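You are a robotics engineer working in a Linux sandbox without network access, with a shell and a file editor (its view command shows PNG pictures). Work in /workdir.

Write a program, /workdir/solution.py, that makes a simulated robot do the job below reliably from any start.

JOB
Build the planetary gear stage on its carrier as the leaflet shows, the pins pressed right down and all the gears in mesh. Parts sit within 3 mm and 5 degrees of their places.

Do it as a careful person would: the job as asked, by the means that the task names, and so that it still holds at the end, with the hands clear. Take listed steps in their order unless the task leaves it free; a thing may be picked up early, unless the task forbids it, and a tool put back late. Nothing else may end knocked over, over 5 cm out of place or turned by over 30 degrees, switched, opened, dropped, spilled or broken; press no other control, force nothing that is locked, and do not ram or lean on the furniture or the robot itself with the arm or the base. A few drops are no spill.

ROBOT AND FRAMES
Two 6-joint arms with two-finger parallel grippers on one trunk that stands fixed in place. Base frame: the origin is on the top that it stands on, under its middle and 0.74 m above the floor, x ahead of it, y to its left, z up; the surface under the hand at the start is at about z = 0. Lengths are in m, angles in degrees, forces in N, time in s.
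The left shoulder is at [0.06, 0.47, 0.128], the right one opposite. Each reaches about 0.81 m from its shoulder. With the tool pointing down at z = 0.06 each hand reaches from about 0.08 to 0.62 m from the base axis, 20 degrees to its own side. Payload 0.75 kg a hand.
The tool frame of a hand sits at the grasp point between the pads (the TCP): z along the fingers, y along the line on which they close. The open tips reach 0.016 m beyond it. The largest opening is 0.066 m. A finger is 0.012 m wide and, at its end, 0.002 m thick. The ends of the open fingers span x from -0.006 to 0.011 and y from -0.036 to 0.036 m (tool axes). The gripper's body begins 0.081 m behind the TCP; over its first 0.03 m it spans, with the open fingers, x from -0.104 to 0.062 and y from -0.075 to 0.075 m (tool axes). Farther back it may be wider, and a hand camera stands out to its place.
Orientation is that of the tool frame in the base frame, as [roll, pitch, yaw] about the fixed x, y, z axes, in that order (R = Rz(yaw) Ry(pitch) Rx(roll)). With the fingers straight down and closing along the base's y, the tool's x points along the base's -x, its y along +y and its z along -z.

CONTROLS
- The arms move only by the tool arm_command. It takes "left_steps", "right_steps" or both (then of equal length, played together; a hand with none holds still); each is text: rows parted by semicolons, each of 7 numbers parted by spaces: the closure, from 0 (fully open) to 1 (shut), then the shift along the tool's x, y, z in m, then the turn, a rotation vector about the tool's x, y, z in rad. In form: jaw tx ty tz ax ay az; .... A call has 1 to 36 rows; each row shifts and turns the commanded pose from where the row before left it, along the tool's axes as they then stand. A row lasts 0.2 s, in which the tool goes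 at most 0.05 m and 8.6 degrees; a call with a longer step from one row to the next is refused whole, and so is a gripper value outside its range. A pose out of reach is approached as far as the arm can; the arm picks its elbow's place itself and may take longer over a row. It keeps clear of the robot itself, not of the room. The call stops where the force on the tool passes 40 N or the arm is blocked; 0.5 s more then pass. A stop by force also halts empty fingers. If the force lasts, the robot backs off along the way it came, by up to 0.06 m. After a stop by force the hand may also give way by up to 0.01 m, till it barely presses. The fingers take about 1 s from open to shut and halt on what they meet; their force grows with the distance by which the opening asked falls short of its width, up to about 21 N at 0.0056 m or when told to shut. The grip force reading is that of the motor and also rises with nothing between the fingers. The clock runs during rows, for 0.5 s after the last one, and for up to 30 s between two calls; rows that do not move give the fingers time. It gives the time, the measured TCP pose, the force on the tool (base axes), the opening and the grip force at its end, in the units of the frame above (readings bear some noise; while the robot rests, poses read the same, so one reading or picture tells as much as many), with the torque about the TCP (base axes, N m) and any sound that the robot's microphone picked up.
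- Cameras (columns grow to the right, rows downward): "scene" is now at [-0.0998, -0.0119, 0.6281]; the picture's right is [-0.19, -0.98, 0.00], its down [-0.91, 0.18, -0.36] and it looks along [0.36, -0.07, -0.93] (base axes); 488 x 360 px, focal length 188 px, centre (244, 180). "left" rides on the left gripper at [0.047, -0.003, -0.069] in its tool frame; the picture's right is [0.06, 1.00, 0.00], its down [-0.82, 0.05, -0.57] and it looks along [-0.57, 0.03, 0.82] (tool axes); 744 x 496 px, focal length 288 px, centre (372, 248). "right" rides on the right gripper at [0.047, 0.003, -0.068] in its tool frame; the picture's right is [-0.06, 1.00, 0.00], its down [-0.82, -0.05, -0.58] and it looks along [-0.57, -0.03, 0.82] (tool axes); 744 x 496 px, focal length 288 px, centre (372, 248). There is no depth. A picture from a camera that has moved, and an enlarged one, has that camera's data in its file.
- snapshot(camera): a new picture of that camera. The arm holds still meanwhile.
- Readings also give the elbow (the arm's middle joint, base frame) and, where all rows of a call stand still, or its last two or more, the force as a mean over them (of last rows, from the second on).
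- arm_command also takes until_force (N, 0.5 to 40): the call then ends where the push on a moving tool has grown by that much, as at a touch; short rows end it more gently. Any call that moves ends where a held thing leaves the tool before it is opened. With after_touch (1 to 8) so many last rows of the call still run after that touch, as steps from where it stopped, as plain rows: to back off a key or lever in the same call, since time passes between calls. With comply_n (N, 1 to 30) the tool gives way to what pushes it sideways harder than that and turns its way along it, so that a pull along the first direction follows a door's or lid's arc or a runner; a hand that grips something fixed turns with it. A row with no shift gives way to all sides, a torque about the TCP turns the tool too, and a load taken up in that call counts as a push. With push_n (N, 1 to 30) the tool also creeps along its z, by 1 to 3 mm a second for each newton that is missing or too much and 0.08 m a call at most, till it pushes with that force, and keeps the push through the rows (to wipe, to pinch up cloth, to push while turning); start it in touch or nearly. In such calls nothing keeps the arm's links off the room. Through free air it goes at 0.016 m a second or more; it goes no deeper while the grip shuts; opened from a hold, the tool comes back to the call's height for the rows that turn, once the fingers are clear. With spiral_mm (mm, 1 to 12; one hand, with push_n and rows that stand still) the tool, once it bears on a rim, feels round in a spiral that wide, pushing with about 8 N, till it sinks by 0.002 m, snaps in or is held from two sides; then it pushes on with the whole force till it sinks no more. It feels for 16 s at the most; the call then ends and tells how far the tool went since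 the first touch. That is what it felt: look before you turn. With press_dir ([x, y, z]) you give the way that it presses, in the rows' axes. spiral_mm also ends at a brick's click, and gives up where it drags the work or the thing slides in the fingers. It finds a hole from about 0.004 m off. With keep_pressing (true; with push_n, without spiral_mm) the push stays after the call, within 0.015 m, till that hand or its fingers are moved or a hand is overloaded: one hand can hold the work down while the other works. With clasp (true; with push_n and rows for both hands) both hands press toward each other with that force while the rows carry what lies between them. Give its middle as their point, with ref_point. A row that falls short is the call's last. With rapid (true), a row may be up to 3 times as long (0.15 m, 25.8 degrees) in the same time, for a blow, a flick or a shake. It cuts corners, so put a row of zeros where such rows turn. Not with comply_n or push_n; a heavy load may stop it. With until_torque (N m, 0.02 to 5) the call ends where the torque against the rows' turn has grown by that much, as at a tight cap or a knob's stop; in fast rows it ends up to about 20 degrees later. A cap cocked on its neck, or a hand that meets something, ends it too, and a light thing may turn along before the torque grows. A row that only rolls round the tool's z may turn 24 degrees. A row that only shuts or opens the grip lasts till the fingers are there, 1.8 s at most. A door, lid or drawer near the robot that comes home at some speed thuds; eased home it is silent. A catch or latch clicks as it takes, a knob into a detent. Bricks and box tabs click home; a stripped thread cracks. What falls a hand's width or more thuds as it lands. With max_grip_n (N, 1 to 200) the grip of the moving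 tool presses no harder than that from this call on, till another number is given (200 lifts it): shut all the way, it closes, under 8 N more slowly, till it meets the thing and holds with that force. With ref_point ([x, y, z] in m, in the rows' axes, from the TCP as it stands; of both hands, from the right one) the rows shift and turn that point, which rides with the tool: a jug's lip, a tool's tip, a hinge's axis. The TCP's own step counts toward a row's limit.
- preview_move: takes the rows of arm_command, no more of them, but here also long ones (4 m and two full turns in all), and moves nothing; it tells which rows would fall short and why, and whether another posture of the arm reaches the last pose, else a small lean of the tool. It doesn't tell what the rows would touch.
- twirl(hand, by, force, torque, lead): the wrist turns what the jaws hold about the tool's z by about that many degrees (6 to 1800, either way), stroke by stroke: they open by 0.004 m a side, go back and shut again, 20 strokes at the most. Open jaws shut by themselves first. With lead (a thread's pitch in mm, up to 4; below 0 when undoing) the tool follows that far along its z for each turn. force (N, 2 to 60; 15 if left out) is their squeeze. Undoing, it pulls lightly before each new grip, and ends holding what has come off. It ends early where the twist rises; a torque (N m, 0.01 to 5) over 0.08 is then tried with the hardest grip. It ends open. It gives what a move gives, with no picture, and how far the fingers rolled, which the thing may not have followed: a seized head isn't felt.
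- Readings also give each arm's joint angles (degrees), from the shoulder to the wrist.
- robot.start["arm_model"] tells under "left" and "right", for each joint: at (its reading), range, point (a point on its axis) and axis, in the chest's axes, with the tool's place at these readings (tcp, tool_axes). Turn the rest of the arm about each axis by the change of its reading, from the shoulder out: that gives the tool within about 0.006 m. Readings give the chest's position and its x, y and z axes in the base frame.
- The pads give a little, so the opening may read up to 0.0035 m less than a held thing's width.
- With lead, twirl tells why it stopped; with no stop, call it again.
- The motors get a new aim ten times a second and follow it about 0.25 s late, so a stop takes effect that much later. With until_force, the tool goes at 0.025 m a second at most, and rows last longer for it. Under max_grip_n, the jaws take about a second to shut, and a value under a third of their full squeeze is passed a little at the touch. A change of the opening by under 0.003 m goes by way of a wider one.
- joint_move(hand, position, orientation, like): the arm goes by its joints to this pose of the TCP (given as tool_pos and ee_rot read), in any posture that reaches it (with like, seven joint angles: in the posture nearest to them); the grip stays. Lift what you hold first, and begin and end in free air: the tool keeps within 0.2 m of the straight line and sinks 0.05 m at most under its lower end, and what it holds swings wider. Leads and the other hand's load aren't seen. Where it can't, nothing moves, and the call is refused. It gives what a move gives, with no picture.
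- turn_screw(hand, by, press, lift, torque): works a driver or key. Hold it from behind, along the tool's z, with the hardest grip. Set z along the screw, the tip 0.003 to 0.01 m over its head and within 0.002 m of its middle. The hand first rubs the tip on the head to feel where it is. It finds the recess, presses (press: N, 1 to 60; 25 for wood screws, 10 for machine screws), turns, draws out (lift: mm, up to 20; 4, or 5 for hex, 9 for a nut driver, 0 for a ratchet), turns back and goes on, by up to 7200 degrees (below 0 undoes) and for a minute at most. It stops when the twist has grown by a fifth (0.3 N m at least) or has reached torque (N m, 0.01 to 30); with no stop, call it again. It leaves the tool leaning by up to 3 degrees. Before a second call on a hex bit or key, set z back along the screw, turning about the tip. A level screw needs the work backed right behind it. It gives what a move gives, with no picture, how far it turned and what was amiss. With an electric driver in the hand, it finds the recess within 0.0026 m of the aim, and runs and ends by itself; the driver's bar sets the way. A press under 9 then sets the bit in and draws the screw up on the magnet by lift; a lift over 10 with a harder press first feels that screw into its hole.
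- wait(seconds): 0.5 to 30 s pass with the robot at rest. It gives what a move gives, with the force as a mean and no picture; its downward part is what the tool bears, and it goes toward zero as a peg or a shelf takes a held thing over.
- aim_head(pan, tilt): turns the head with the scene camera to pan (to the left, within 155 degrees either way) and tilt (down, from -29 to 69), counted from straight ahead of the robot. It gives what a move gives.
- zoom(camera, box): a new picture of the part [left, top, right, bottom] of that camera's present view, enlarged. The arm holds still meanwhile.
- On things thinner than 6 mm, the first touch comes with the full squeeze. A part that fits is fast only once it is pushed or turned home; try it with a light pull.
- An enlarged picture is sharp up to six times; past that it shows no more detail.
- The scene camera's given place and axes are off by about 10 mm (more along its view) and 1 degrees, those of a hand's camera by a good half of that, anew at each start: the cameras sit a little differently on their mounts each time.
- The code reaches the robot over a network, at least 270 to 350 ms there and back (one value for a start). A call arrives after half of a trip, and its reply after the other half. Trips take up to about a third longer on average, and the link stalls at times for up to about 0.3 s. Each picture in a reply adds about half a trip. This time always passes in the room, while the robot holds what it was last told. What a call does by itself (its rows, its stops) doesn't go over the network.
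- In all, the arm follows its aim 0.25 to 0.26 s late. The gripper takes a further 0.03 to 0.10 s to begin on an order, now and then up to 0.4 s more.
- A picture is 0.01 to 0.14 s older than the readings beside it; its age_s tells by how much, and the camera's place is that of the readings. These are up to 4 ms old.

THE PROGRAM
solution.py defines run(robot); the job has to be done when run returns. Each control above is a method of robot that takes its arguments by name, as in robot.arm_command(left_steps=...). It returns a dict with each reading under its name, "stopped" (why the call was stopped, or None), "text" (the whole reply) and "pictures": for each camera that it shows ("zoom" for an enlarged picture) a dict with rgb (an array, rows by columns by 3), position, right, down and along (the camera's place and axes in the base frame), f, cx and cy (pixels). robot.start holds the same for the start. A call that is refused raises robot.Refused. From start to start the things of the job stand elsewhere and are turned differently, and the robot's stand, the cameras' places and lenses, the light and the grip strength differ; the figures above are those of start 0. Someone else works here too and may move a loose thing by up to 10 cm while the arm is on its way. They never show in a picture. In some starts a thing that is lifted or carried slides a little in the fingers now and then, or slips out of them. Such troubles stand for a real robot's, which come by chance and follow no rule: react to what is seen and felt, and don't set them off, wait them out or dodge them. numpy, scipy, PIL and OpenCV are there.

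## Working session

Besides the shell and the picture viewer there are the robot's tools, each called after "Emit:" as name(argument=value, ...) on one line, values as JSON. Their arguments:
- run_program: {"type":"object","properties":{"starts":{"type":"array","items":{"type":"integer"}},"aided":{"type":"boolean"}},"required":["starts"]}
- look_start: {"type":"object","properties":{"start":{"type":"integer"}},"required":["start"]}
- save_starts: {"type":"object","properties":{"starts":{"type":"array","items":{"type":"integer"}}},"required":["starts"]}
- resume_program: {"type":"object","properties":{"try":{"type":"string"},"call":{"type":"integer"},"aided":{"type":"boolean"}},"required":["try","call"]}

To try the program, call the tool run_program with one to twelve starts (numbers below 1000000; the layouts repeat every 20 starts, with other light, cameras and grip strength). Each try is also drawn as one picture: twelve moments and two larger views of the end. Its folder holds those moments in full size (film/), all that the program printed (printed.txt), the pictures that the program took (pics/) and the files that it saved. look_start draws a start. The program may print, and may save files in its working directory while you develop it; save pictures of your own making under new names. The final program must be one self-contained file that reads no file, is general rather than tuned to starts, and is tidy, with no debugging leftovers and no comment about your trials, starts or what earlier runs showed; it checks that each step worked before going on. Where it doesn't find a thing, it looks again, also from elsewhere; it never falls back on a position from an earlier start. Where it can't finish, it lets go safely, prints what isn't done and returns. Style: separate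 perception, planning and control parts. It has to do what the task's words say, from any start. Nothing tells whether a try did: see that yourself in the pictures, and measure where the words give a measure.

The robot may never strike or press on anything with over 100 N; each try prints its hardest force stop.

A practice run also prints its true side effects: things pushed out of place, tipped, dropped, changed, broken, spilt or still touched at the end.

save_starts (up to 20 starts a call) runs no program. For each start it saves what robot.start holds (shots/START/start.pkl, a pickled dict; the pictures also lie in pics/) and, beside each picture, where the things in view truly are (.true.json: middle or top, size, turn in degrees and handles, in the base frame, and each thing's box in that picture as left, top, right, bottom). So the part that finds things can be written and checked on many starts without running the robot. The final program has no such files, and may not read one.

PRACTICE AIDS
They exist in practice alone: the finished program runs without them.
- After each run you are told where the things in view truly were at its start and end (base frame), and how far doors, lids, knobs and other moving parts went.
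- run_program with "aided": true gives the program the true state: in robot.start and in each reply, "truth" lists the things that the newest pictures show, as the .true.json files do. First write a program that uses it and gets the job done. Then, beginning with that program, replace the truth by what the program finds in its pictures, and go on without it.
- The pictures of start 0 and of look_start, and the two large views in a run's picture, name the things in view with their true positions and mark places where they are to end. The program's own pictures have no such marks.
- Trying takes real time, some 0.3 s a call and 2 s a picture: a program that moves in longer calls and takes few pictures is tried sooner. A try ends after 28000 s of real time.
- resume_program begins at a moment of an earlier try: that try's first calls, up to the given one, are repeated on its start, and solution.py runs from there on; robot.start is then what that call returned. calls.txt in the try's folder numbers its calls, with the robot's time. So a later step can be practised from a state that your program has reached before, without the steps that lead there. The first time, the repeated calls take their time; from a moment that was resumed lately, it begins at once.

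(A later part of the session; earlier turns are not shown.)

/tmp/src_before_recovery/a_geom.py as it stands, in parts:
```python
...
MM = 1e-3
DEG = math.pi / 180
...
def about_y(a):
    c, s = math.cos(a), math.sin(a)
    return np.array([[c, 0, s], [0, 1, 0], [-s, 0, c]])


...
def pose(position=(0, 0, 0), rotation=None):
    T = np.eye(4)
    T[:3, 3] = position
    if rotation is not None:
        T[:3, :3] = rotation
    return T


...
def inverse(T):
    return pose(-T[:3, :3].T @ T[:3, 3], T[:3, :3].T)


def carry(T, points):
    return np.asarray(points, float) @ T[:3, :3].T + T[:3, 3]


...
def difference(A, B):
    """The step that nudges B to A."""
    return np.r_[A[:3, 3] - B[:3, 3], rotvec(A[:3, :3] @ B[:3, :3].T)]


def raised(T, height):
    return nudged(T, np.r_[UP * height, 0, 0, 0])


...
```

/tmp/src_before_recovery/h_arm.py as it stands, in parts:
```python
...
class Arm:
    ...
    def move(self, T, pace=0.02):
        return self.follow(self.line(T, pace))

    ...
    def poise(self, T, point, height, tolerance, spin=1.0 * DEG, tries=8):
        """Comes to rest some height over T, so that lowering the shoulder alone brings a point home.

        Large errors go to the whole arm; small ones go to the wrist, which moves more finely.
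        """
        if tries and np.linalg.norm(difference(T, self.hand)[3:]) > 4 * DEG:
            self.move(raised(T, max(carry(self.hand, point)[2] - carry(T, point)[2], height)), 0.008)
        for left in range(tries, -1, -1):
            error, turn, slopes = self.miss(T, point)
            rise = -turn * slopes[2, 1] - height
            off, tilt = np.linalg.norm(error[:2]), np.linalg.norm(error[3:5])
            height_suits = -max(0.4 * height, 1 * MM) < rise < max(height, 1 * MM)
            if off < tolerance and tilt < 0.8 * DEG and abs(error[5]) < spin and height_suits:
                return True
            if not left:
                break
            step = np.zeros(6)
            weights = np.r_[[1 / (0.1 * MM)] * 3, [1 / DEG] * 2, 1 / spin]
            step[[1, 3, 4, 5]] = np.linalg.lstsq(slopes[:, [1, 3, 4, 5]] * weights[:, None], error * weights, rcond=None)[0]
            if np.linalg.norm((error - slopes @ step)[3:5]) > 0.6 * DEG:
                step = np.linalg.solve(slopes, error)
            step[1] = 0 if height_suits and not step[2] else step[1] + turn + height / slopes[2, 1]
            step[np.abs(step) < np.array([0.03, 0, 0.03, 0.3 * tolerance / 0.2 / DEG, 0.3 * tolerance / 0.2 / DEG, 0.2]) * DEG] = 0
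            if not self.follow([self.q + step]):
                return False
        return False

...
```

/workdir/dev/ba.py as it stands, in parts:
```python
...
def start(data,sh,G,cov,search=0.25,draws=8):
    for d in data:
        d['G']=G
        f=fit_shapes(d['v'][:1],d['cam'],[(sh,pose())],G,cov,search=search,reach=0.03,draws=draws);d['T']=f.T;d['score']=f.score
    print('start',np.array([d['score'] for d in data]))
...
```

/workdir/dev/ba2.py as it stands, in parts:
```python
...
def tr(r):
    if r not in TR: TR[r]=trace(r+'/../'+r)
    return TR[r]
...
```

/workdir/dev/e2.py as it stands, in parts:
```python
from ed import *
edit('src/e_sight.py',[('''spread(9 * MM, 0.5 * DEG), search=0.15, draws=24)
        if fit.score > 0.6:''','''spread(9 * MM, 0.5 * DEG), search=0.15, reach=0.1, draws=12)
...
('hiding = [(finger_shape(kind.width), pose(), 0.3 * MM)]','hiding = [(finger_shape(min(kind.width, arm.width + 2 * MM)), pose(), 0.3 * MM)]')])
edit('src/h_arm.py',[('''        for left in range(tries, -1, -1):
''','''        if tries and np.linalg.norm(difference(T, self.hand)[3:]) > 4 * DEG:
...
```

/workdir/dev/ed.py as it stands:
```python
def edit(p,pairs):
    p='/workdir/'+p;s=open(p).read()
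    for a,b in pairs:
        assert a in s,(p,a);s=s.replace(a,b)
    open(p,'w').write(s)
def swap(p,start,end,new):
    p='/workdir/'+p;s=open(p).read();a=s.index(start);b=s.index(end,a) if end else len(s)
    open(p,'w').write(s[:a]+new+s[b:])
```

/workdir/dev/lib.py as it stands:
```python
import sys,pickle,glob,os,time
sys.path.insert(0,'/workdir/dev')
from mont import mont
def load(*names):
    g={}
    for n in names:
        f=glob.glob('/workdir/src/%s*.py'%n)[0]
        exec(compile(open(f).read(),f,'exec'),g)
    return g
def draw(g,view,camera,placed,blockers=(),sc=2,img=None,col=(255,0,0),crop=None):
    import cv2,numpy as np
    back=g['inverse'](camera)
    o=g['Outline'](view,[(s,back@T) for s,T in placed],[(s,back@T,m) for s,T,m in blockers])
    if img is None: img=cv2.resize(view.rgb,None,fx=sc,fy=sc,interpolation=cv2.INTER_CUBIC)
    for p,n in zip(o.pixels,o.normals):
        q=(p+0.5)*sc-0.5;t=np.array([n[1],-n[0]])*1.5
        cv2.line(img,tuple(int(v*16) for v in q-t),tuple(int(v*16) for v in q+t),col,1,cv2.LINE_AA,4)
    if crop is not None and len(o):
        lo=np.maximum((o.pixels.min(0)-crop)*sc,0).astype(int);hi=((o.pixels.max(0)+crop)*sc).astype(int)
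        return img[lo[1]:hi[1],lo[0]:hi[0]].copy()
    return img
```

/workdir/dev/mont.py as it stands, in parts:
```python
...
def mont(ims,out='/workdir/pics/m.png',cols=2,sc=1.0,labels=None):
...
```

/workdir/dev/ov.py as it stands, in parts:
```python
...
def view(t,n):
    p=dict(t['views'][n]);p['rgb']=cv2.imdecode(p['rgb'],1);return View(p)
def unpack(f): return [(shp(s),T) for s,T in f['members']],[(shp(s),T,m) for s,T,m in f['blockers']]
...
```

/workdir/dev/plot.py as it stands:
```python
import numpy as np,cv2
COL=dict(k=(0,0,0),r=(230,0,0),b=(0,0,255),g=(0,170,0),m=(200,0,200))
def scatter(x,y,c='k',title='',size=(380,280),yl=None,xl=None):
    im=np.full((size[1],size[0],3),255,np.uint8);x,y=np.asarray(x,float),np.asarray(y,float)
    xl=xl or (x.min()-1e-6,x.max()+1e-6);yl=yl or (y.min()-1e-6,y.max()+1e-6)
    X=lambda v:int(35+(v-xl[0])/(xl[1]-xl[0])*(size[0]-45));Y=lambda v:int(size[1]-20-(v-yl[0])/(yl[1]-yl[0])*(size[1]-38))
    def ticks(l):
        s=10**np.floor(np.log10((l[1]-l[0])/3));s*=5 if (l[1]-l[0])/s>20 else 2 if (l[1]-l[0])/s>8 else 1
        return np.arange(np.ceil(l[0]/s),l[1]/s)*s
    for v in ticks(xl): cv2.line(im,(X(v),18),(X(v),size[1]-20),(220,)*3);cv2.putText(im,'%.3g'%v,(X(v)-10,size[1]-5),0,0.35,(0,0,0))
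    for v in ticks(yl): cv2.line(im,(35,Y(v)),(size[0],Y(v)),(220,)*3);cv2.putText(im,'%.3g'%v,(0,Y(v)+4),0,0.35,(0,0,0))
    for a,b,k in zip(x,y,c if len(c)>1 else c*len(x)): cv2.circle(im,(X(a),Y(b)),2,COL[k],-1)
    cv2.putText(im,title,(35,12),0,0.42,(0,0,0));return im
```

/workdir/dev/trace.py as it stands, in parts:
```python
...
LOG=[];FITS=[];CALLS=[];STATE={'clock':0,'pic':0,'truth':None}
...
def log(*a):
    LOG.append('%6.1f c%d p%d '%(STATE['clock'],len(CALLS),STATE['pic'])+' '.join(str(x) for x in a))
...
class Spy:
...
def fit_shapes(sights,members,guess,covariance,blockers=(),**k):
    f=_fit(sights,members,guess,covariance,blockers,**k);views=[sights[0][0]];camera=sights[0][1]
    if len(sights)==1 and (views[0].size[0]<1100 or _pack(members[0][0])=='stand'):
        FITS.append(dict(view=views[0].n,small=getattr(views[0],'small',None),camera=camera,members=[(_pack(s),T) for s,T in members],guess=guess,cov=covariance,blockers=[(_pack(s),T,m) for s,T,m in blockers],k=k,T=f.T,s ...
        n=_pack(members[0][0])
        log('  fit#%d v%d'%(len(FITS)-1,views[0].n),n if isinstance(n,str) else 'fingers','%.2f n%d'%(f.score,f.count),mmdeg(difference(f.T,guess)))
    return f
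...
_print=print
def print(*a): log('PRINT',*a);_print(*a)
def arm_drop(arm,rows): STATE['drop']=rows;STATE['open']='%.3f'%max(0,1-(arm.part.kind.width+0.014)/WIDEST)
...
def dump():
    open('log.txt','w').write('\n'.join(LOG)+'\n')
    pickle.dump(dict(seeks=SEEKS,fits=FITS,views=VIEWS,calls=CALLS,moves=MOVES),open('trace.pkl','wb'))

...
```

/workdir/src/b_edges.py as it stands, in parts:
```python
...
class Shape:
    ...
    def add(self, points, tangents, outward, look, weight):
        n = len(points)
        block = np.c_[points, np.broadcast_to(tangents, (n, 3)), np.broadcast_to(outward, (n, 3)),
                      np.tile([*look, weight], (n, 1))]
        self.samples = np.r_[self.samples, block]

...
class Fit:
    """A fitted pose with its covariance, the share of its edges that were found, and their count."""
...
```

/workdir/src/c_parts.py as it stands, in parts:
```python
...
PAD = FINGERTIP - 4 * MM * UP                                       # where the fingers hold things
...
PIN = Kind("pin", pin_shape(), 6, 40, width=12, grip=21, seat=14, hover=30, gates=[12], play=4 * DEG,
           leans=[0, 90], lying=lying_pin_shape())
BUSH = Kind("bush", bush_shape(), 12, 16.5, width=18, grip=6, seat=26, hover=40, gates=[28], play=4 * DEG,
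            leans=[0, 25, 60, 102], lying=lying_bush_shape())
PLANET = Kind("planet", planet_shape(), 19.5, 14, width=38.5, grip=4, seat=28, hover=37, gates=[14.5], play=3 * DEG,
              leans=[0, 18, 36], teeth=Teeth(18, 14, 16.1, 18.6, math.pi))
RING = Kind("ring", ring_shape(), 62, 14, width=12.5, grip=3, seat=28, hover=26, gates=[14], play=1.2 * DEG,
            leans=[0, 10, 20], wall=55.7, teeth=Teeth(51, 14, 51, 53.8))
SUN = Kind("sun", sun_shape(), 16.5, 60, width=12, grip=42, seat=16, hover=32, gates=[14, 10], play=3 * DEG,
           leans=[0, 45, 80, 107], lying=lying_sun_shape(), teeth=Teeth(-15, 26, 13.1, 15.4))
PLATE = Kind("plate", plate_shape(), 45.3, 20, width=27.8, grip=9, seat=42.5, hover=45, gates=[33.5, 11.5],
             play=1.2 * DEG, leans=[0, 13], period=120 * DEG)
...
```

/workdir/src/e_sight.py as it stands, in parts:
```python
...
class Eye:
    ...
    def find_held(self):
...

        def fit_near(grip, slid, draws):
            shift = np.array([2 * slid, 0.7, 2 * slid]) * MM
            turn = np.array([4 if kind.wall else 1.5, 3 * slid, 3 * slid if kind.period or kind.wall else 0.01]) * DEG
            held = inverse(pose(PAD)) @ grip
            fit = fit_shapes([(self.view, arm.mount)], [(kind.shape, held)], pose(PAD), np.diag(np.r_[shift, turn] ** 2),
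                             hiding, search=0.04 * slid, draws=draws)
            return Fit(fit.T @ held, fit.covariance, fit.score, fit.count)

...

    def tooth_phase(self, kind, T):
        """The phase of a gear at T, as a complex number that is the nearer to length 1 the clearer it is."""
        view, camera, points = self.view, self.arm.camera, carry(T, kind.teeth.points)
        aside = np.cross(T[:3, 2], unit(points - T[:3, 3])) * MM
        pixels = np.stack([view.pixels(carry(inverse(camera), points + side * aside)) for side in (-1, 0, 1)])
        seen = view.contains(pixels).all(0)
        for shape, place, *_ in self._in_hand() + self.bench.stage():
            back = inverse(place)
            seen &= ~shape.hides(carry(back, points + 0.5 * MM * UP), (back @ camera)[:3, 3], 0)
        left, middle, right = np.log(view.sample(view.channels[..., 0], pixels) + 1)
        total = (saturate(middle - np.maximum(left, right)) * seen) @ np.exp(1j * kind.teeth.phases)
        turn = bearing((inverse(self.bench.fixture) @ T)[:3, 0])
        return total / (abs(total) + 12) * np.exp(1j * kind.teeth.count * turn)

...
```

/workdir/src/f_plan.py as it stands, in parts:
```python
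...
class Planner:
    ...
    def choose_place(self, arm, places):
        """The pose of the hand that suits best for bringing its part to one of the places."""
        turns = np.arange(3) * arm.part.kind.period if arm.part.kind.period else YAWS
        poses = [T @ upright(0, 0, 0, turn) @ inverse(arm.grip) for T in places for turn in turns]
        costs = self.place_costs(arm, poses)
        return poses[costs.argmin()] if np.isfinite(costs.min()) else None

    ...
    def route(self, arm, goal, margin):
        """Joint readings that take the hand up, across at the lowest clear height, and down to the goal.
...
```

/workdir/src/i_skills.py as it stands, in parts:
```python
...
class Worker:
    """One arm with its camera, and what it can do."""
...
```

```bash
cd /workdir; cat dev/fr.py; echo ----; cat dev/reg.py; echo ---; cat dev/mont.py
```

```text
from ba2 import *
from plot import scatter
g2=load('a_','b_','c_','g_');Linkage=g2['Linkage']
def series(r,h):
    t=tr(r);st=pickle.load(open(glob.glob(f'/workdir/runs/{r}/ckpt0.pkl')[0],'rb'))['start']
    L=Linkage(np.array(st['arm_model'][h]['point'][1])+st['chest position'])
    tool=lambda x:pose(x[h+'_tool_pos'],Rotation.from_euler('xyz',x[h+'_ee_rot'],degrees=True).as_matrix())
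    C=tool(st);qp=L.joints(C);out=[];mv={m['call']:m for m in t['moves'] if m['arm']==h}
    for i,(n,k,rep) in enumerate(t['calls']):
        if n!='arm_command' or h+'_steps' not in k: continue
        cs=[L.joints(C)]
        for row in k[h+'_steps'].split(';'):
            v=np.array(row.split(),float);C=C@pose(v[1:4],rot(v[4:]));cs.append(L.joints(C))
        T=tool(rep);q=L.joints(T)
        if rep['stopped']: C=T
        tau=L.jacobian(q,T[:3,3]).T@np.r_[rep[h+'_force'],rep[h+'_wrist_torque']]
        m=mv.get(i+1)
        out.append(dict(i=i+1,q=q,dq=q-qp,lead=cs[-1]-q,tau=tau,load=L.load(q),push=m is not None and m['push'] is not None,cs=np.array(cs),held=m and m['load'],m=m));qp=q
    return out
if __name__=='__main__':
    ims=[]
    for k,(r,h) in enumerate([('013_start16','left'),('013_start5','right'),('013_start6','right')]):
        S=series(r,h);A=lambda n:np.array([s[n] for s in S])
        for c,j in enumerate((1,2)):
            col=['k' if s['push'] else 'r' if s['dq'][j]>0.1*DEG else 'b' if s['dq'][j]<-0.1*DEG else 'g' for s in S]
            ims+=[scatter(A('i'),A('lead')[:,j]/DEG,col,f'{r} {h} j{j} lead v call'),scatter(A('load')[:,j],A('tau')[:,j],col,'tau v load')]
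    mont(ims,cols=4)
----
# re-runs recorded fits with a changed shape
from ba2 import *
import copy
RUNS=[os.path.basename(p) for p in sorted(glob.glob('/workdir/runs/015_*'))]
def recorded(name,runs=RUNS):
    for r in runs:
        t=tr(r);seen=set()
        for i,f in enumerate(t['fits']):
            if isinstance(f['members'][0][0],str) and f['members'][0][0]==name and f['view'] not in seen:
                seen.add(f['view']);yield r,i,t,f
def anyshape(s,which=None):
    s=copy.deepcopy(s);s.samples[:,9:11]=0;return s
def test(name,variants,every=1):
    R=[[] for _ in variants];rng=np.random.default_rng(0)
    for r,i,t,f in list(recorded(name))[::every]:
        if f['score']<0.1: continue
        m,b=unpack(f);v=view(t,f['view']);held=f['camera'][2,3]<0
        a=rng.uniform(0,6.28);off=nudged(f['T'],np.r_[heading(a)*0.014,0,0,0])
        for k,sh in enumerate(variants):
            mm=[(sh,m[0][1])]+m[1:]
            x=fit_shapes([v],f['camera'],mm,f['guess'],f['cov'],b,**f['k'])
            w=fit_shapes([v],f['camera'],mm,off,spread(0.5*MM,1*DEG),b)
            d=difference(x.T@m[0][1],f['T']@m[0][1]);R[k].append([held,x.score,w.score,np.linalg.norm(d[:3])*1e3,np.linalg.norm(d[3:5])/DEG,int(r[9:]),i])
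    for k,x in enumerate(R):
        x=np.array(x)
        for h in(0,1):
            y=x[x[:,0]==h]
            if len(y): print(name,k,'held' if h else 'free',len(y),'score',np.percentile(y[:,1],[0,10,50]),'wrong',np.percentile(y[:,2],[50,90,100]),'d',np.percentile(y[:,3],[50,90,100]),'tilt',np.percentile(y[:,4],[90,100]),y[y[:,3].argmax(),5:],y[y[:,1].argmin(),5:])
if __name__=='__main__':
    for n in sys.argv[1:]: test(n,[SH[n],anyshape(SH[n])])
---
from PIL import Image, ImageDraw
import numpy as np
def mont(ims,out='/workdir/pics/m.png',cols=2,sc=1.0,labels=None):
    ims=[Image.fromarray(i) if isinstance(i,np.ndarray) else (Image.open(i) if isinstance(i,str) else i) for i in ims]
    w=int(max(i.width for i in ims)*sc);h=int(max(i.height for i in ims)*sc)
    M=Image.new('RGB',(w*cols,h*((len(ims)+cols-1)//cols)))
    for k,im in enumerate(ims):
        if sc!=1: im=im.resize((int(im.width*sc),int(im.height*sc)),Image.LANCZOS)
        im=im.convert('RGB')
        if labels: ImageDraw.Draw(im).text((4,4),str(labels[k]),fill='red')
        M.paste(im,((k%cols)*w,(k//cols)*h))
    M.save(out)
```

```bash
cd /workdir; cat dev/ba2.py; echo ---; cat dev/fb.py
```

```text
from ov import *
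import ba as B
np.set_printoptions(precision=2,suppress=True,linewidth=220)
RUNS=['011_start1','011_start2','012_start1','012_start3','012_start4']
TR={}
def tr(r):
    if r not in TR: TR[r]=trace(r+'/../'+r)
    return TR[r]
def data(name,runs=RUNS,held=None,every=1):
    out=[]
    for r in runs:
        t=tr(r)
        for i,f in enumerate(t['fits']):
            if f['members'][0][0]==name and len(f['members'])==1 and isinstance(name,str):
                ish=abs(f['camera'][0,3]-0.047)<0.012 and f['camera'][2,3]<0
                if held is not None and ish!=held: continue
                m,b=unpack(f);T=f['T']@m[0][1]
                out.append(dict(v=[view(t,f['view'])],cam=f['camera'],T=T,G=T,blockers=b,id=(r,i),held=ish))
    return out[::every]
def show(D,sh,out='m',cols=3,size=620,blk=True):
    ims=[]
    for d in D:
        v=d['v'][-1];im=draw(g,v,d['cam'],[(sh,d['T'])],d['blockers'] if blk else (),sc=3,crop=12)
        s=size/max(im.shape[:2]);ims.append(cv2.resize(im,None,fx=s,fy=s,interpolation=cv2.INTER_AREA))
    mont(ims,out=f'/workdir/pics/{out}.png',cols=cols)
def overlay(v,cam,placed,blockers=(),size=900,box=None,margin=12,col=(255,0,0)):
    back=inverse(cam)
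    o=Outline(v,[(s,back@T) for s,T in placed],[(s,back@T,m) for s,T,m in blockers])
    if box is None:
        lo=np.maximum(o.pixels.min(0)-margin,0).astype(int);hi=np.minimum(o.pixels.max(0)+margin,v.size).astype(int)
    else: lo,hi=np.array(box[:2]),np.array(box[2:])
    sc=size/max(hi-lo);img=cv2.resize(v.rgb[lo[1]:hi[1],lo[0]:hi[0]],None,fx=sc,fy=sc,interpolation=cv2.INTER_CUBIC)
    for p,n in zip(o.pixels,o.normals):
        q=(p-lo+0.5)*sc-0.5;t=np.array([n[1],-n[0]])*2
        cv2.line(img,tuple(int(x*16) for x in q-t),tuple(int(x*16) for x in q+t),col,1,cv2.LINE_AA,4)
    return img
def show(D,sh,out='m',cols=3,size=620):
    mont([overlay(d['v'][-1],d['cam'],[(sh,d['T'])],d['blockers'],size) for d in D],out=f'/workdir/pics/{out}.png',cols=cols)
def fitview(r,i,**k):
    t=tr(r);f=t['fits'][i];m,b=unpack(f)
    return overlay(view(t,f['view']),f['camera'],[(s,f['T']@T) for s,T in m],b,**k)
---
from ba2 import *
def fixture(p):
    s=Shape()
    s.circle(p['r1'],26,ANY,count=90);s.circle(p['r2'],p['z2'],DARKER,count=90)
    s.tube(0,45.6,10,24.6)
    for at,bore in [(np.zeros(3),p['cb'])]+[(st/MM,p['hb']) for st in STATIONS]:
        s.circle(bore,p['hz'],LIGHTER,at=at,count=20);s.circle(bore+p['hc'],26,ANY,at=at,count=20)
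    for k in range(3):
        u=heading((k*120+60)*DEG);v=np.cross(UP,u)
        top=[p['a0']*u-p['w']*v,p['a1']*u-p['w']*v,p['a1']*u+p['w']*v,p['a0']*u+p['w']*v]
        for a,b,out in zip(top,np.roll(top,-1,0),(-v,u,v,-u)):
            s.line(a+0.12*(b-a)+p['pz']*UP,b+0.12*(a-b)+p['pz']*UP,out,count=7)
        s.prism(top,10,p['pz'])
        s.circle(p['gr'],p['gz'],ANY,at=p['ga']*u,count=12)
        s.tube(0,3.8,27,p['gz'],at=p['ga']*u)
    for k in range(4):
        u,v=heading(k*90*DEG),heading((k+1)*90*DEG)
        s.line(p['b']*u-70*v+p['bz']*UP,p['b']*u+70*v+p['bz']*UP,u,count=24)
        s.circle(p['sr'],p['sz'],LIGHTER,at=p['sa']*(u+v),count=12)
    s.prism([(x,y) for x in(-81.5,81.5) for y in(-81.5,81.5)],0,9)
    return s.in_metres()
P=pickle.load(open("fixP.pkl","rb"))
D=[]
for r in RUNS:
    t=tr(r)
    for i,f in enumerate(t['fits']):
        if f['members'][0][0]=='fixture' and len(f['members'])<=4 and len(t['views'][f['view']]['rgb'])<1.5e6:
            m,b=unpack(f);T=f['T']@m[0][1]
            D.append(dict(v=[view(t,f['view'])],cam=f['camera'],T=T,G=T,blockers=b+[(s,f['T']@X,0.5*MM) for s,X in m[1:]],id=(r,i)))
D=[d for d in D if d['id'][0]!='012_start3' or d['id'][1]<36][::2]
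print(len(D))
cov=spread(0.003,1*DEG)
B.ba(fixture,P,[k for k in P],D,cov,iters=10,reach0=0.008)
pickle.dump(P,open('fixP.pkl','wb'))
X=[d for d in D if d['id'][0]=='012_start4'];print([d['id'] for d in X])
```

```bash
cd /workdir/dev; cat ov.py; cat > q12.py <<'EOF'
from ba2 import *
t=tr('017_start103')
mont([view(t,v).rgb for v in (54,55,56,57)],cols=2,labels=[54,55,56,57])
EOF
python3 q12.py
```

```text
# usage: ov.py run fit,fit[+fit] [scale] [cols] [crop]
from lib import *
import numpy as np,cv2
g=load('a_','b_','c_','d_','e_');globals().update(g)
SH={k.name:k.shape for k in(PIN,BUSH,PLANET,RING,SUN,PLATE)};SH.update(fixture=FIXTURE,rack=RACK,stand=STAND)
def shp(s):
    if isinstance(s,str): return SH[s]
    x=Shape();x.__dict__.update(s);return x
def trace(run):
    return pickle.load(open(glob.glob('/workdir/runs/%s*/trace.pkl'%run)[0],'rb'))
def view(t,n):
    p=dict(t['views'][n]);p['rgb']=cv2.imdecode(p['rgb'],1);return View(p)
def unpack(f): return [(shp(s),T) for s,T in f['members']],[(shp(s),T,m) for s,T,m in f['blockers']]
if __name__=='__main__':
    t=trace(sys.argv[1]);sc=float(sys.argv[3]) if len(sys.argv)>3 else 1;ims=[];crop=int(sys.argv[5]) if len(sys.argv)>5 else None
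    for item in sys.argv[2].split(','):
        if item[0]=='v': ims.append(cv2.resize(view(t,int(item[1:])).rgb,None,fx=sc,fy=sc));continue
        img=None;ks=item.split('+')
        for j,(k,col) in enumerate(zip(ks,[(255,0,0),(0,255,0),(0,0,255),(255,255,0)])):
            f=t['fits'][int(k)];v=view(t,f['view']);m,b=unpack(f)
            img=draw(g,v,f['camera'],[(s,f['T']@T) for s,T in m],b,sc,img,col,crop if j==len(ks)-1 else None)
        ims.append(img)
    mont(ims,cols=int(sys.argv[4]) if len(sys.argv)>4 else 2,labels=sys.argv[2].split(','))
```

View /workdir/pics/m.png

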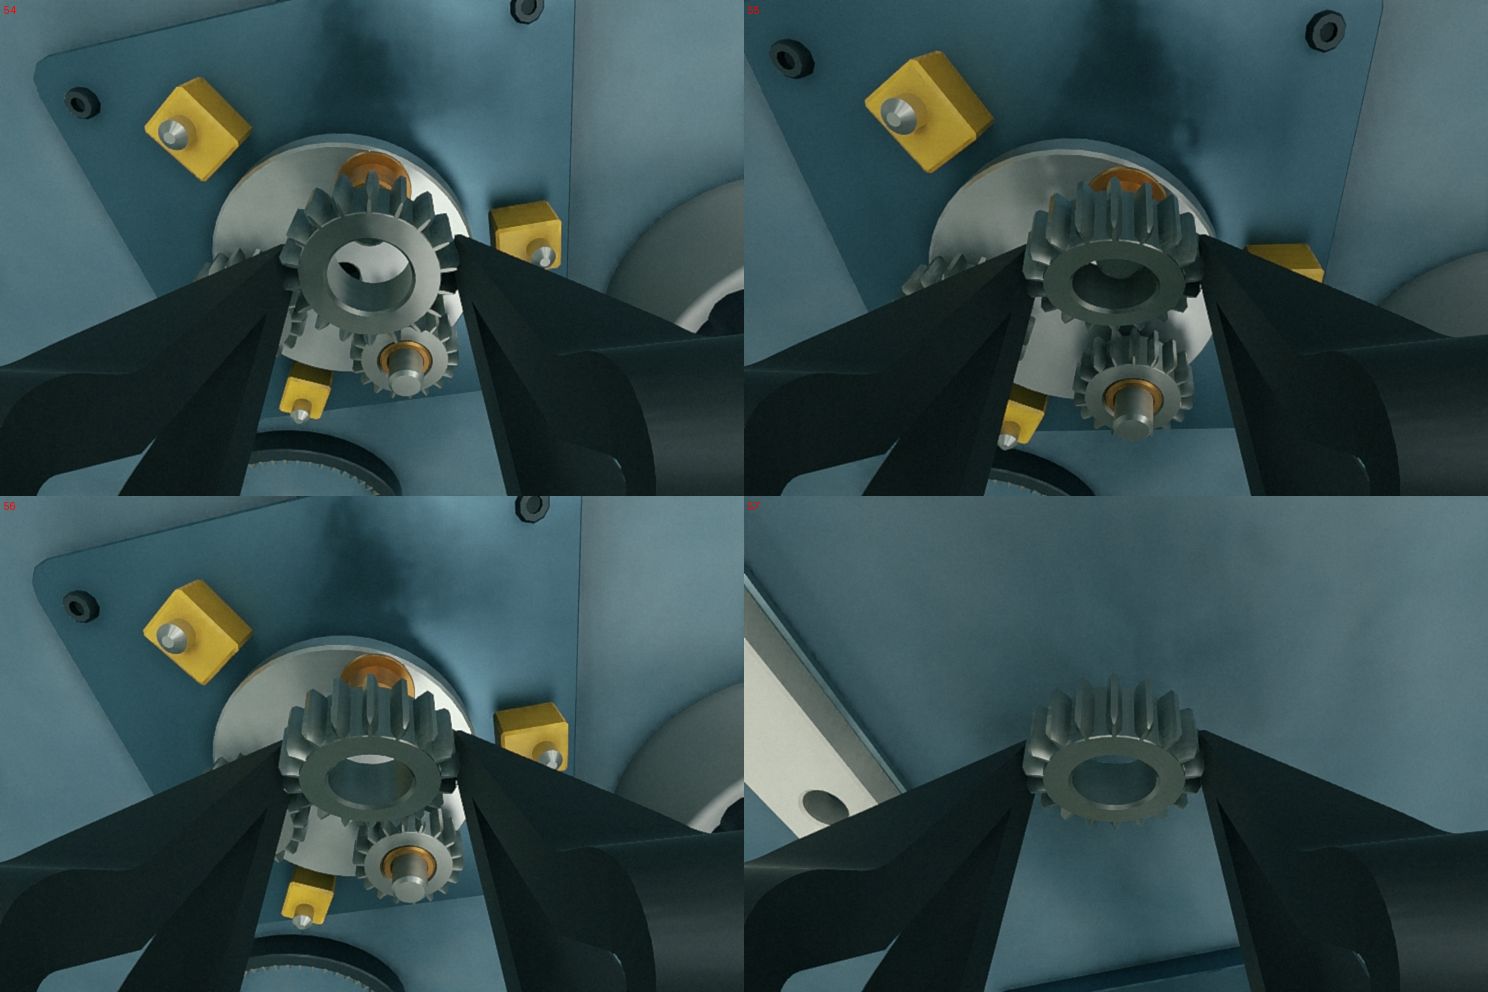

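```bash
cd /workdir/dev; cat > q12.py <<'EOF'
from ba2 import *
t=tr('017_start103')
for i in range(220,227):
    n,k,r=t['calls'][i];print(i+1,n,r.get('right_tool_pos'),r.get('right_ee_rot'),r.get('right_force'),r.get('right_gripper_width'),len(k.get('right_steps','').split(';')),[ (x['name'],x['centre'],x.get('tilt')) for x in (r.get('truth') or []) if 'planet gear' in x['name'] and x['centre'][2]>0.04])
EOF
python3 q12.py
```

```text
221 arm_command [0.1329, -0.0821, 0.0845] [178.4, -0.9, -99.5] [-0.8, -7.8, -1.7] 0.0383 19 [('planet gear', [0.132, -0.079, 0.073], 0)]
222 zoom None None None None 1 [('planet gear', [0.132, -0.079, 0.073], 0)]
223 arm_command [0.1347, -0.0793, 0.086] [178.8, -0.3, -91.4] [0.4, -1.5, -0.9] 0.0383 8 [('planet gear', [0.134, -0.077, 0.075], 0)]
224 arm_command [0.1352, -0.0757, 0.0687] [179.1, 1.0, -91.3] [-0.2, 1.6, 10.0] 0.0383 2 [('planet gear', [0.134, -0.073, 0.058], 17)]
225 arm_command [0.1347, -0.0784, 0.0651] [178.9, 0.2, -91.7] [0.0, -0.5, 1.9] 0.0383 2 [('planet gear', [0.134, -0.076, 0.055], 20)]
226 arm_command [0.1352, -0.0807, 0.0648] [179.1, -0.4, -91.6] [-0.4, -0.8, 0.2] 0.0383 2 [('planet gear', [0.135, -0.078, 0.054], 21)]
227 zoom None None None None 1 [('planet gear', [0.135, -0.078, 0.054], 21)]
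```

```bash
cd /workdir/dev; cat > q13.py <<'EOF'
# in-hand search: recovery from wrong starting grips
from ba2 import *
import sys
RUNS=[os.path.basename(p) for p in sorted(glob.glob('/workdir/runs/015_*'))][int(sys.argv[1])::4]
K={k.name:k for k in(PIN,BUSH,PLANET,RING,SUN,PLATE)}
def mk(v,cam,kind,hiding):
    def fit_near(grip,slid,draws,sw=None):
        shift = np.array([2 * slid, 0.7, 2 * slid]) * MM
        turn = np.array([4 if kind.wall else 1.5, sw or 3 * slid, 3 * slid if kind.period or kind.wall else 0.01]) * DEG
        held = inverse(pose(PAD)) @ grip
        fit = fit_shapes([(v,cam)], [(kind.shape, held)], pose(PAD), np.diag(np.r_[shift, turn] ** 2),hiding, search=0.04 * slid, draws=draws)
        return Fit(fit.T @ held, fit.covariance, fit.score, fit.count)
    return fit_near
def pickn(near,far): return far if far.score > near.score + 0.05 and far.count > 0.6 * near.count else near
def old(fn,G): return pickn(fn(G,1,4),fn(fn(G,3,20).T,1,0))
def new(fn,G):
    near=fn(G,1,4)
    fs=[fn(pose(PAD,about_y(a))@pose(-PAD)@G,3,0,5) for a in np.arange(-40,41,10)*DEG]
    fs=[f for f in fs if f.count>0.6*near.count] or [near]
    return pickn(near,fn(max(fs,key=lambda f:f.score).T,1,0))
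rng=np.random.default_rng(0);R={}
for r in RUNS:
    t=tr(r);seen=set()
    for i,f in enumerate(t['fits']):
        n=f['members'][0][0]
        if not(isinstance(n,str) and n in K and f['camera'][2,3]<0) or f['view'] in seen or f['score']<0.45: continue
        seen.add(f['view'])
        if n in('pin','bush','planet') and rng.random()<0.6: continue
        m,b=unpack(f);G=f['T']@m[0][1];kind=K[n];fn=mk(view(t,f['view']),f['camera'],kind,b)
        row=[]
        for sw,sl in((0,0),(rng.uniform(-12,12),5),(rng.choice([-1,1])*rng.uniform(15,35),2)):
            a=rng.uniform(0,6.28);G0=pose(PAD+sl*MM*np.array([np.cos(a),0,np.sin(a)]),about_y(sw*DEG))@pose(-PAD)@G
            for fu in(old,new):
                t0=time.time();x=fu(fn,G0);d=difference(x.T,G);ok=np.linalg.norm(d[:3])<1.5*MM and np.linalg.norm(x.T[:3,2]-G[:3,2])<3*DEG
                row+=[ok,(not ok) and x.score>0.4,time.time()-t0]
        R.setdefault(n,[]).append(row)
for n,x in R.items(): print(n,len(x),np.mean(x,0).reshape(3,2,3).reshape(3,6).tolist().__repr__() if 0 else np.mean(x,0).reshape(3,6).round(2).tolist())
EOF
(python3 q13.py 0 > /tmp/a.txt 2>&1 & python3 q13.py 1 > /tmp/b.txt 2>&1; wait); cat /tmp/a.txt /tmp/b.txt
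```

```text
pin 9 [[1.0, 0.0, 1.39, 1.0, 0.0, 1.11], [1.0, 0.0, 1.36, 0.89, 0.11, 1.15], [0.11, 0.89, 1.36, 1.0, 0.0, 1.1]]
bush 8 [[1.0, 0.0, 2.16, 1.0, 0.0, 1.58], [1.0, 0.0, 2.13, 1.0, 0.0, 1.61], [0.38, 0.5, 2.06, 1.0, 0.0, 1.59]]
planet 11 [[1.0, 0.0, 2.11, 1.0, 0.0, 1.53], [1.0, 0.0, 2.0, 1.0, 0.0, 1.55], [0.36, 0.0, 1.95, 1.0, 0.0, 1.57]]
ring 9 [[1.0, 0.0, 1.69, 1.0, 0.0, 1.3], [0.56, 0.33, 1.65, 0.33, 0.67, 1.34], [0.11, 0.11, 1.7, 0.67, 0.33, 1.39]]
sun 8 [[1.0, 0.0, 1.72, 1.0, 0.0, 1.4], [1.0, 0.0, 1.73, 1.0, 0.0, 1.53], [0.0, 0.88, 1.66, 1.0, 0.0, 1.37]]
plate 10 [[1.0, 0.0, 2.7, 1.0, 0.0, 2.16], [0.7, 0.2, 2.7, 0.8, 0.2, 2.04], [0.1, 0.1, 2.7, 1.0, 0.0, 2.27]]
pin 11 [[1.0, 0.0, 1.33, 1.0, 0.0, 1.02], [0.91, 0.09, 1.33, 1.0, 0.0, 1.05], [0.27, 0.55, 1.27, 1.0, 0.0, 1.1]]
bush 13 [[1.0, 0.0, 2.18, 1.0, 0.0, 1.65], [1.0, 0.0, 2.11, 0.85, 0.15, 1.61], [0.15, 0.77, 2.3, 1.0, 0.0, 1.84]]
planet 6 [[1.0, 0.0, 2.15, 1.0, 0.0, 1.59], [1.0, 0.0, 2.05, 1.0, 0.0, 1.69], [0.33, 0.0, 2.15, 1.0, 0.0, 1.61]]
ring 7 [[1.0, 0.0, 1.48, 1.0, 0.0, 1.16], [0.43, 0.57, 1.31, 0.57, 0.43, 1.08], [0.57, 0.29, 1.37, 1.0, 0.0, 1.14]]
sun 7 [[1.0, 0.0, 1.74, 1.0, 0.0, 1.37], [1.0, 0.0, 1.68, 1.0, 0.0, 1.46], [0.57, 0.29, 1.87, 1.0, 0.0, 1.54]]
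plate 8 [[1.0, 0.0, 2.6, 1.0, 0.0, 1.88], [0.75, 0.25, 2.54, 0.88, 0.12, 2.07], [0.0, 0.25, 2.71, 1.0, 0.0, 2.18]]
```

```bash
cd /workdir/dev; python3 - <<'EOF'
s=open('q13.py').read()
s=s.replace("def old(fn,G): return pickn(fn(G,1,4),fn(fn(G,3,20).T,1,0))","""def old(fn,G):
    near=fn(G,1,4)
    fs=[fn(pose(PAD,about_y(a))@pose(-PAD)@G,3,0,5) for a in np.arange(-40,41,10)*DEG]
    fs=[f for f in fs if f.count>0.6*near.count] or [near]
    return pickn(near,fn(fn(max(fs,key=lambda f:f.score).T,2,10).T,1,0))""")
s=s.replace("((0,0),(rng.uniform(-12,12),5),","((rng.uniform(-5,5),3),(rng.uniform(-12,12),5),")
s=s.replace("row+=[ok,","""if not ok and fu is old: print(n,'%.0f'%sw,(sl*np.array([np.cos(a),np.sin(a)])).round(1),'%.2f/%.2f'%(x.score,f['score']),(d[:3]*1e3).round(1),(d[3:]/DEG).round(1))
                row+=[ok,""")
open('q13.py','w').write(s)
EOF
(python3 q13.py 0 > /tmp/a.txt 2>&1 & python3 q13.py 1 > /tmp/b.txt 2>&1; wait); cat /tmp/a.txt /tmp/b.txt
```

```text
Still running in the background as job /tmp/bash_jobs.1000/af93e097946f (pid 6622).
```

```bash
cat /tmp/a.txt /tmp/b.txt
```

```text
ring -6 [4.8 1.3] 0.58/0.61 [ 0.2 -0.4 -1.8] [ 2.7 -1.2 -3.2]
ring -24 [-0.2 -2. ] 0.57/0.61 [-0.2  0.3  1.5] [-1.5 -0.5  0.1]
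pin 4 [-1.4 -2.6] 0.67/0.68 [ 2.2 -0.3 -1. ] [0.4 2.2 0. ]
bush -10 [-3.8  3.2] 0.65/0.69 [-1.5 -0.   1.6] [-0.1 -2.   0. ]
bush -10 [-5.   0.1] 0.66/0.69 [-1.2 -0.2  1.3] [ 0.5 -1.7 -0. ]
ring -5 [-0.9 -2.9] 0.64/0.63 [ 0.5 -0.4 -2.5] [ 2.7 -0.2  1. ]
ring 6 [ 2.1 -4.5] 0.62/0.63 [ 2.7 -0.6 -6.5] [ 3.1  2.4 -0.2]
ring -18 [ 2.  -0.2] 0.62/0.63 [-0.4  0.4  1.9] [-1.8 -0.3 -1.5]
ring 4 [-0.8  2.9] 0.56/0.60 [-0.5  0.4  1.7] [-1.  -0.3  0.5]
ring 2 [-2.6  1.5] 0.52/0.62 [-0.1  0.4  1.5] [-1.6 -0.   1.7]
ring 1 [-2.9  0.7] 0.52/0.62 [-0.2  0.3  1.6] [-1.5 -0.3  1.9]
ring 6 [-1.1  4.9] 0.50/0.62 [0.  0.8 2.5] [-3.   0.6  1.3]
pin 15 [[0.93, 0.07, 1.69, 0.93, 0.07, 1.16], [1.0, 0.0, 1.75, 0.87, 0.13, 1.1], [1.0, 0.0, 1.66, 1.0, 0.0, 1.07]]
bush 7 [[1.0, 0.0, 2.75, 1.0, 0.0, 1.77], [0.71, 0.29, 2.76, 0.71, 0.29, 1.75], [1.0, 0.0, 2.61, 1.0, 0.0, 1.68]]
planet 13 [[1.0, 0.0, 2.61, 1.0, 0.0, 1.63], [1.0, 0.0, 2.59, 1.0, 0.0, 1.68], [1.0, 0.0, 2.54, 1.0, 0.0, 1.65]]
ring 9 [[0.56, 0.44, 2.3, 0.56, 0.44, 1.38], [0.67, 0.33, 2.04, 0.33, 0.67, 1.45], [0.78, 0.22, 2.34, 1.0, 0.0, 1.53]]
sun 8 [[1.0, 0.0, 2.13, 1.0, 0.0, 1.45], [1.0, 0.0, 2.17, 1.0, 0.0, 1.36], [1.0, 0.0, 2.02, 1.0, 0.0, 1.3]]
plate 10 [[1.0, 0.0, 3.48, 1.0, 0.0, 2.29], [1.0, 0.0, 3.55, 0.9, 0.1, 2.41], [1.0, 0.0, 3.42, 1.0, 0.0, 2.43]]
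ring 3 [-0.7 -2.9] 0.60/0.63 [ 0.6 -0.2 -3.2] [2.2 2.7 0.7]
ring 30 [1.5 1.3] 0.66/0.63 [ 3.3 -0.3 -7.2] [2.8 4.5 1.4]
ring 1 [1.  2.8] 0.63/0.64 [-0.5  0.6  2.3] [-1.7 -0.4 -1.1]
ring -4 [-4.4 -2.3] 0.62/0.64 [-0.6  0.5  2.2] [-1.8 -0.7  2.7]
ring -4 [4.9 0.8] 0.54/0.56 [-0.9 -1.4 -3.4] [ 4.4 -3.2 -3.9]
pin 9 [[1.0, 0.0, 1.65, 1.0, 0.0, 1.05], [1.0, 0.0, 1.58, 0.89, 0.11, 1.04], [1.0, 0.0, 1.54, 1.0, 0.0, 1.06]]
bush 8 [[1.0, 0.0, 2.69, 1.0, 0.0, 1.76], [1.0, 0.0, 2.62, 1.0, 0.0, 1.71], [1.0, 0.0, 2.49, 1.0, 0.0, 1.68]]
planet 9 [[1.0, 0.0, 2.61, 1.0, 0.0, 1.66], [1.0, 0.0, 2.68, 1.0, 0.0, 1.68], [1.0, 0.0, 2.6, 1.0, 0.0, 1.75]]
ring 7 [[0.71, 0.29, 2.55, 0.71, 0.29, 1.69], [0.71, 0.29, 2.41, 0.57, 0.43, 1.45], [0.86, 0.14, 2.2, 1.0, 0.0, 1.45]]
sun 7 [[1.0, 0.0, 2.24, 1.0, 0.0, 1.42], [1.0, 0.0, 2.12, 1.0, 0.0, 1.37], [1.0, 0.0, 2.13, 1.0, 0.0, 1.56]]
plate 8 [[1.0, 0.0, 3.46, 1.0, 0.0, 2.3], [1.0, 0.0, 3.29, 1.0, 0.0, 2.19], [1.0, 0.0, 3.28, 1.0, 0.0, 2.28]]
```

```bash
cd /workdir/dev; cat > /tmp/e.py <<'EOF'
from ed import *
swap('src/e_sight.py','        def fit_near(grip, slid, draws):','    def tooth_phase','''        def fit_near(grip, slid, draws=0):
            shift = np.array([2 * slid, 0.7, 2 * slid]) * MM
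            turn = np.array([4 if kind.wall else 1.5, 2 + slid, 3 * slid if kind.period or kind.wall else 0.01]) * DEG
            held = inverse(pose(PAD)) @ grip
            fit = fit_shapes([(self.view, arm.mount)], [(kind.shape, held)], pose(PAD), np.diag(np.r_[shift, turn] ** 2),
                             hiding, search=0.04 * slid, draws=draws)
            return Fit(fit.T @ held, fit.covariance, fit.score, fit.count)

        near = fit_near(arm.grip, 1, 4)
        swung = [fit_near(pose(PAD, about_y(a)) @ pose(-PAD) @ arm.grip, 3) for a in np.arange(-40, 41, 10) * DEG]
        far = max(swung, key=lambda fit: fit.score * (fit.count > 0.6 * near.count))
        far = fit_near(fit_near(far.T, 2, 10).T, 1)
        return far if far.score > near.score + 0.05 and far.count > 0.6 * near.count else near

''')
edit('src/h_arm.py',[
('''        if tries and np.linalg.norm(difference(T, self.hand)[3:]) > 4 * DEG:
            self.move(raised(T, max(carry(self.hand, point)[2] - carry(T, point)[2], height)), 0.008)
''','''        over = carry(self.hand, point)[2] - carry(T, point)[2]
        if tries and np.linalg.norm(difference(T, self.hand)[3:]) > 4 * DEG:
            self.move(raised(T, max(over, height)), 0.008)
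        if tries and over > height + 8 * MM:
            self.move(raised(T, height + 2 * MM), 0.004)
''')])
EOF
PYTHONPATH=. python3 /tmp/e.py
cat > x3.py <<'EOF'
# whole job with practice drops; DROPS[start x] = {step: share of the route}
_run=run
_place=Worker.place
DROPPED=set()
def _pl(s,home):
    n=len(s.bench.built)
    if n in STATE['plan'] and n not in DROPPED:
        DROPPED.add(n);arm=s.arm;goal=raised(s.planner.choose_place(arm,[home]),arm.part.kind.hover);route=s.planner.route(arm,goal,10*MM)
        arm_drop(arm,int(STATE['plan'][n]*len(route)));log('PRACTICE DROP',arm.part.kind.name,STATE['plan'][n])
    return _place(s,home)
Worker.place=_pl
def run(robot):
    t0=time.time();rng=np.random.default_rng(int(abs(robot.start['left_tool_pos'][0])*1e4)+SEED)
    STATE['plan']={int(n):round(rng.uniform(0.15,0.9),2) for n in (rng.integers(0,3),rng.integers(3,6),rng.integers(6,9),9,10,11) if rng.random()<0.75}
    _print(STATE['plan'])
    try: _run(Spy(robot))
    except Exception: log(traceback.format_exc());_print(LOG[-1][-250:])
    dump();_print('real %.0f'%(time.time()-t0))
SEED=0
EOF
cd ..; python3 dev/build.py dev/trace.py dev/x3.py
```

```text
(no output)
```

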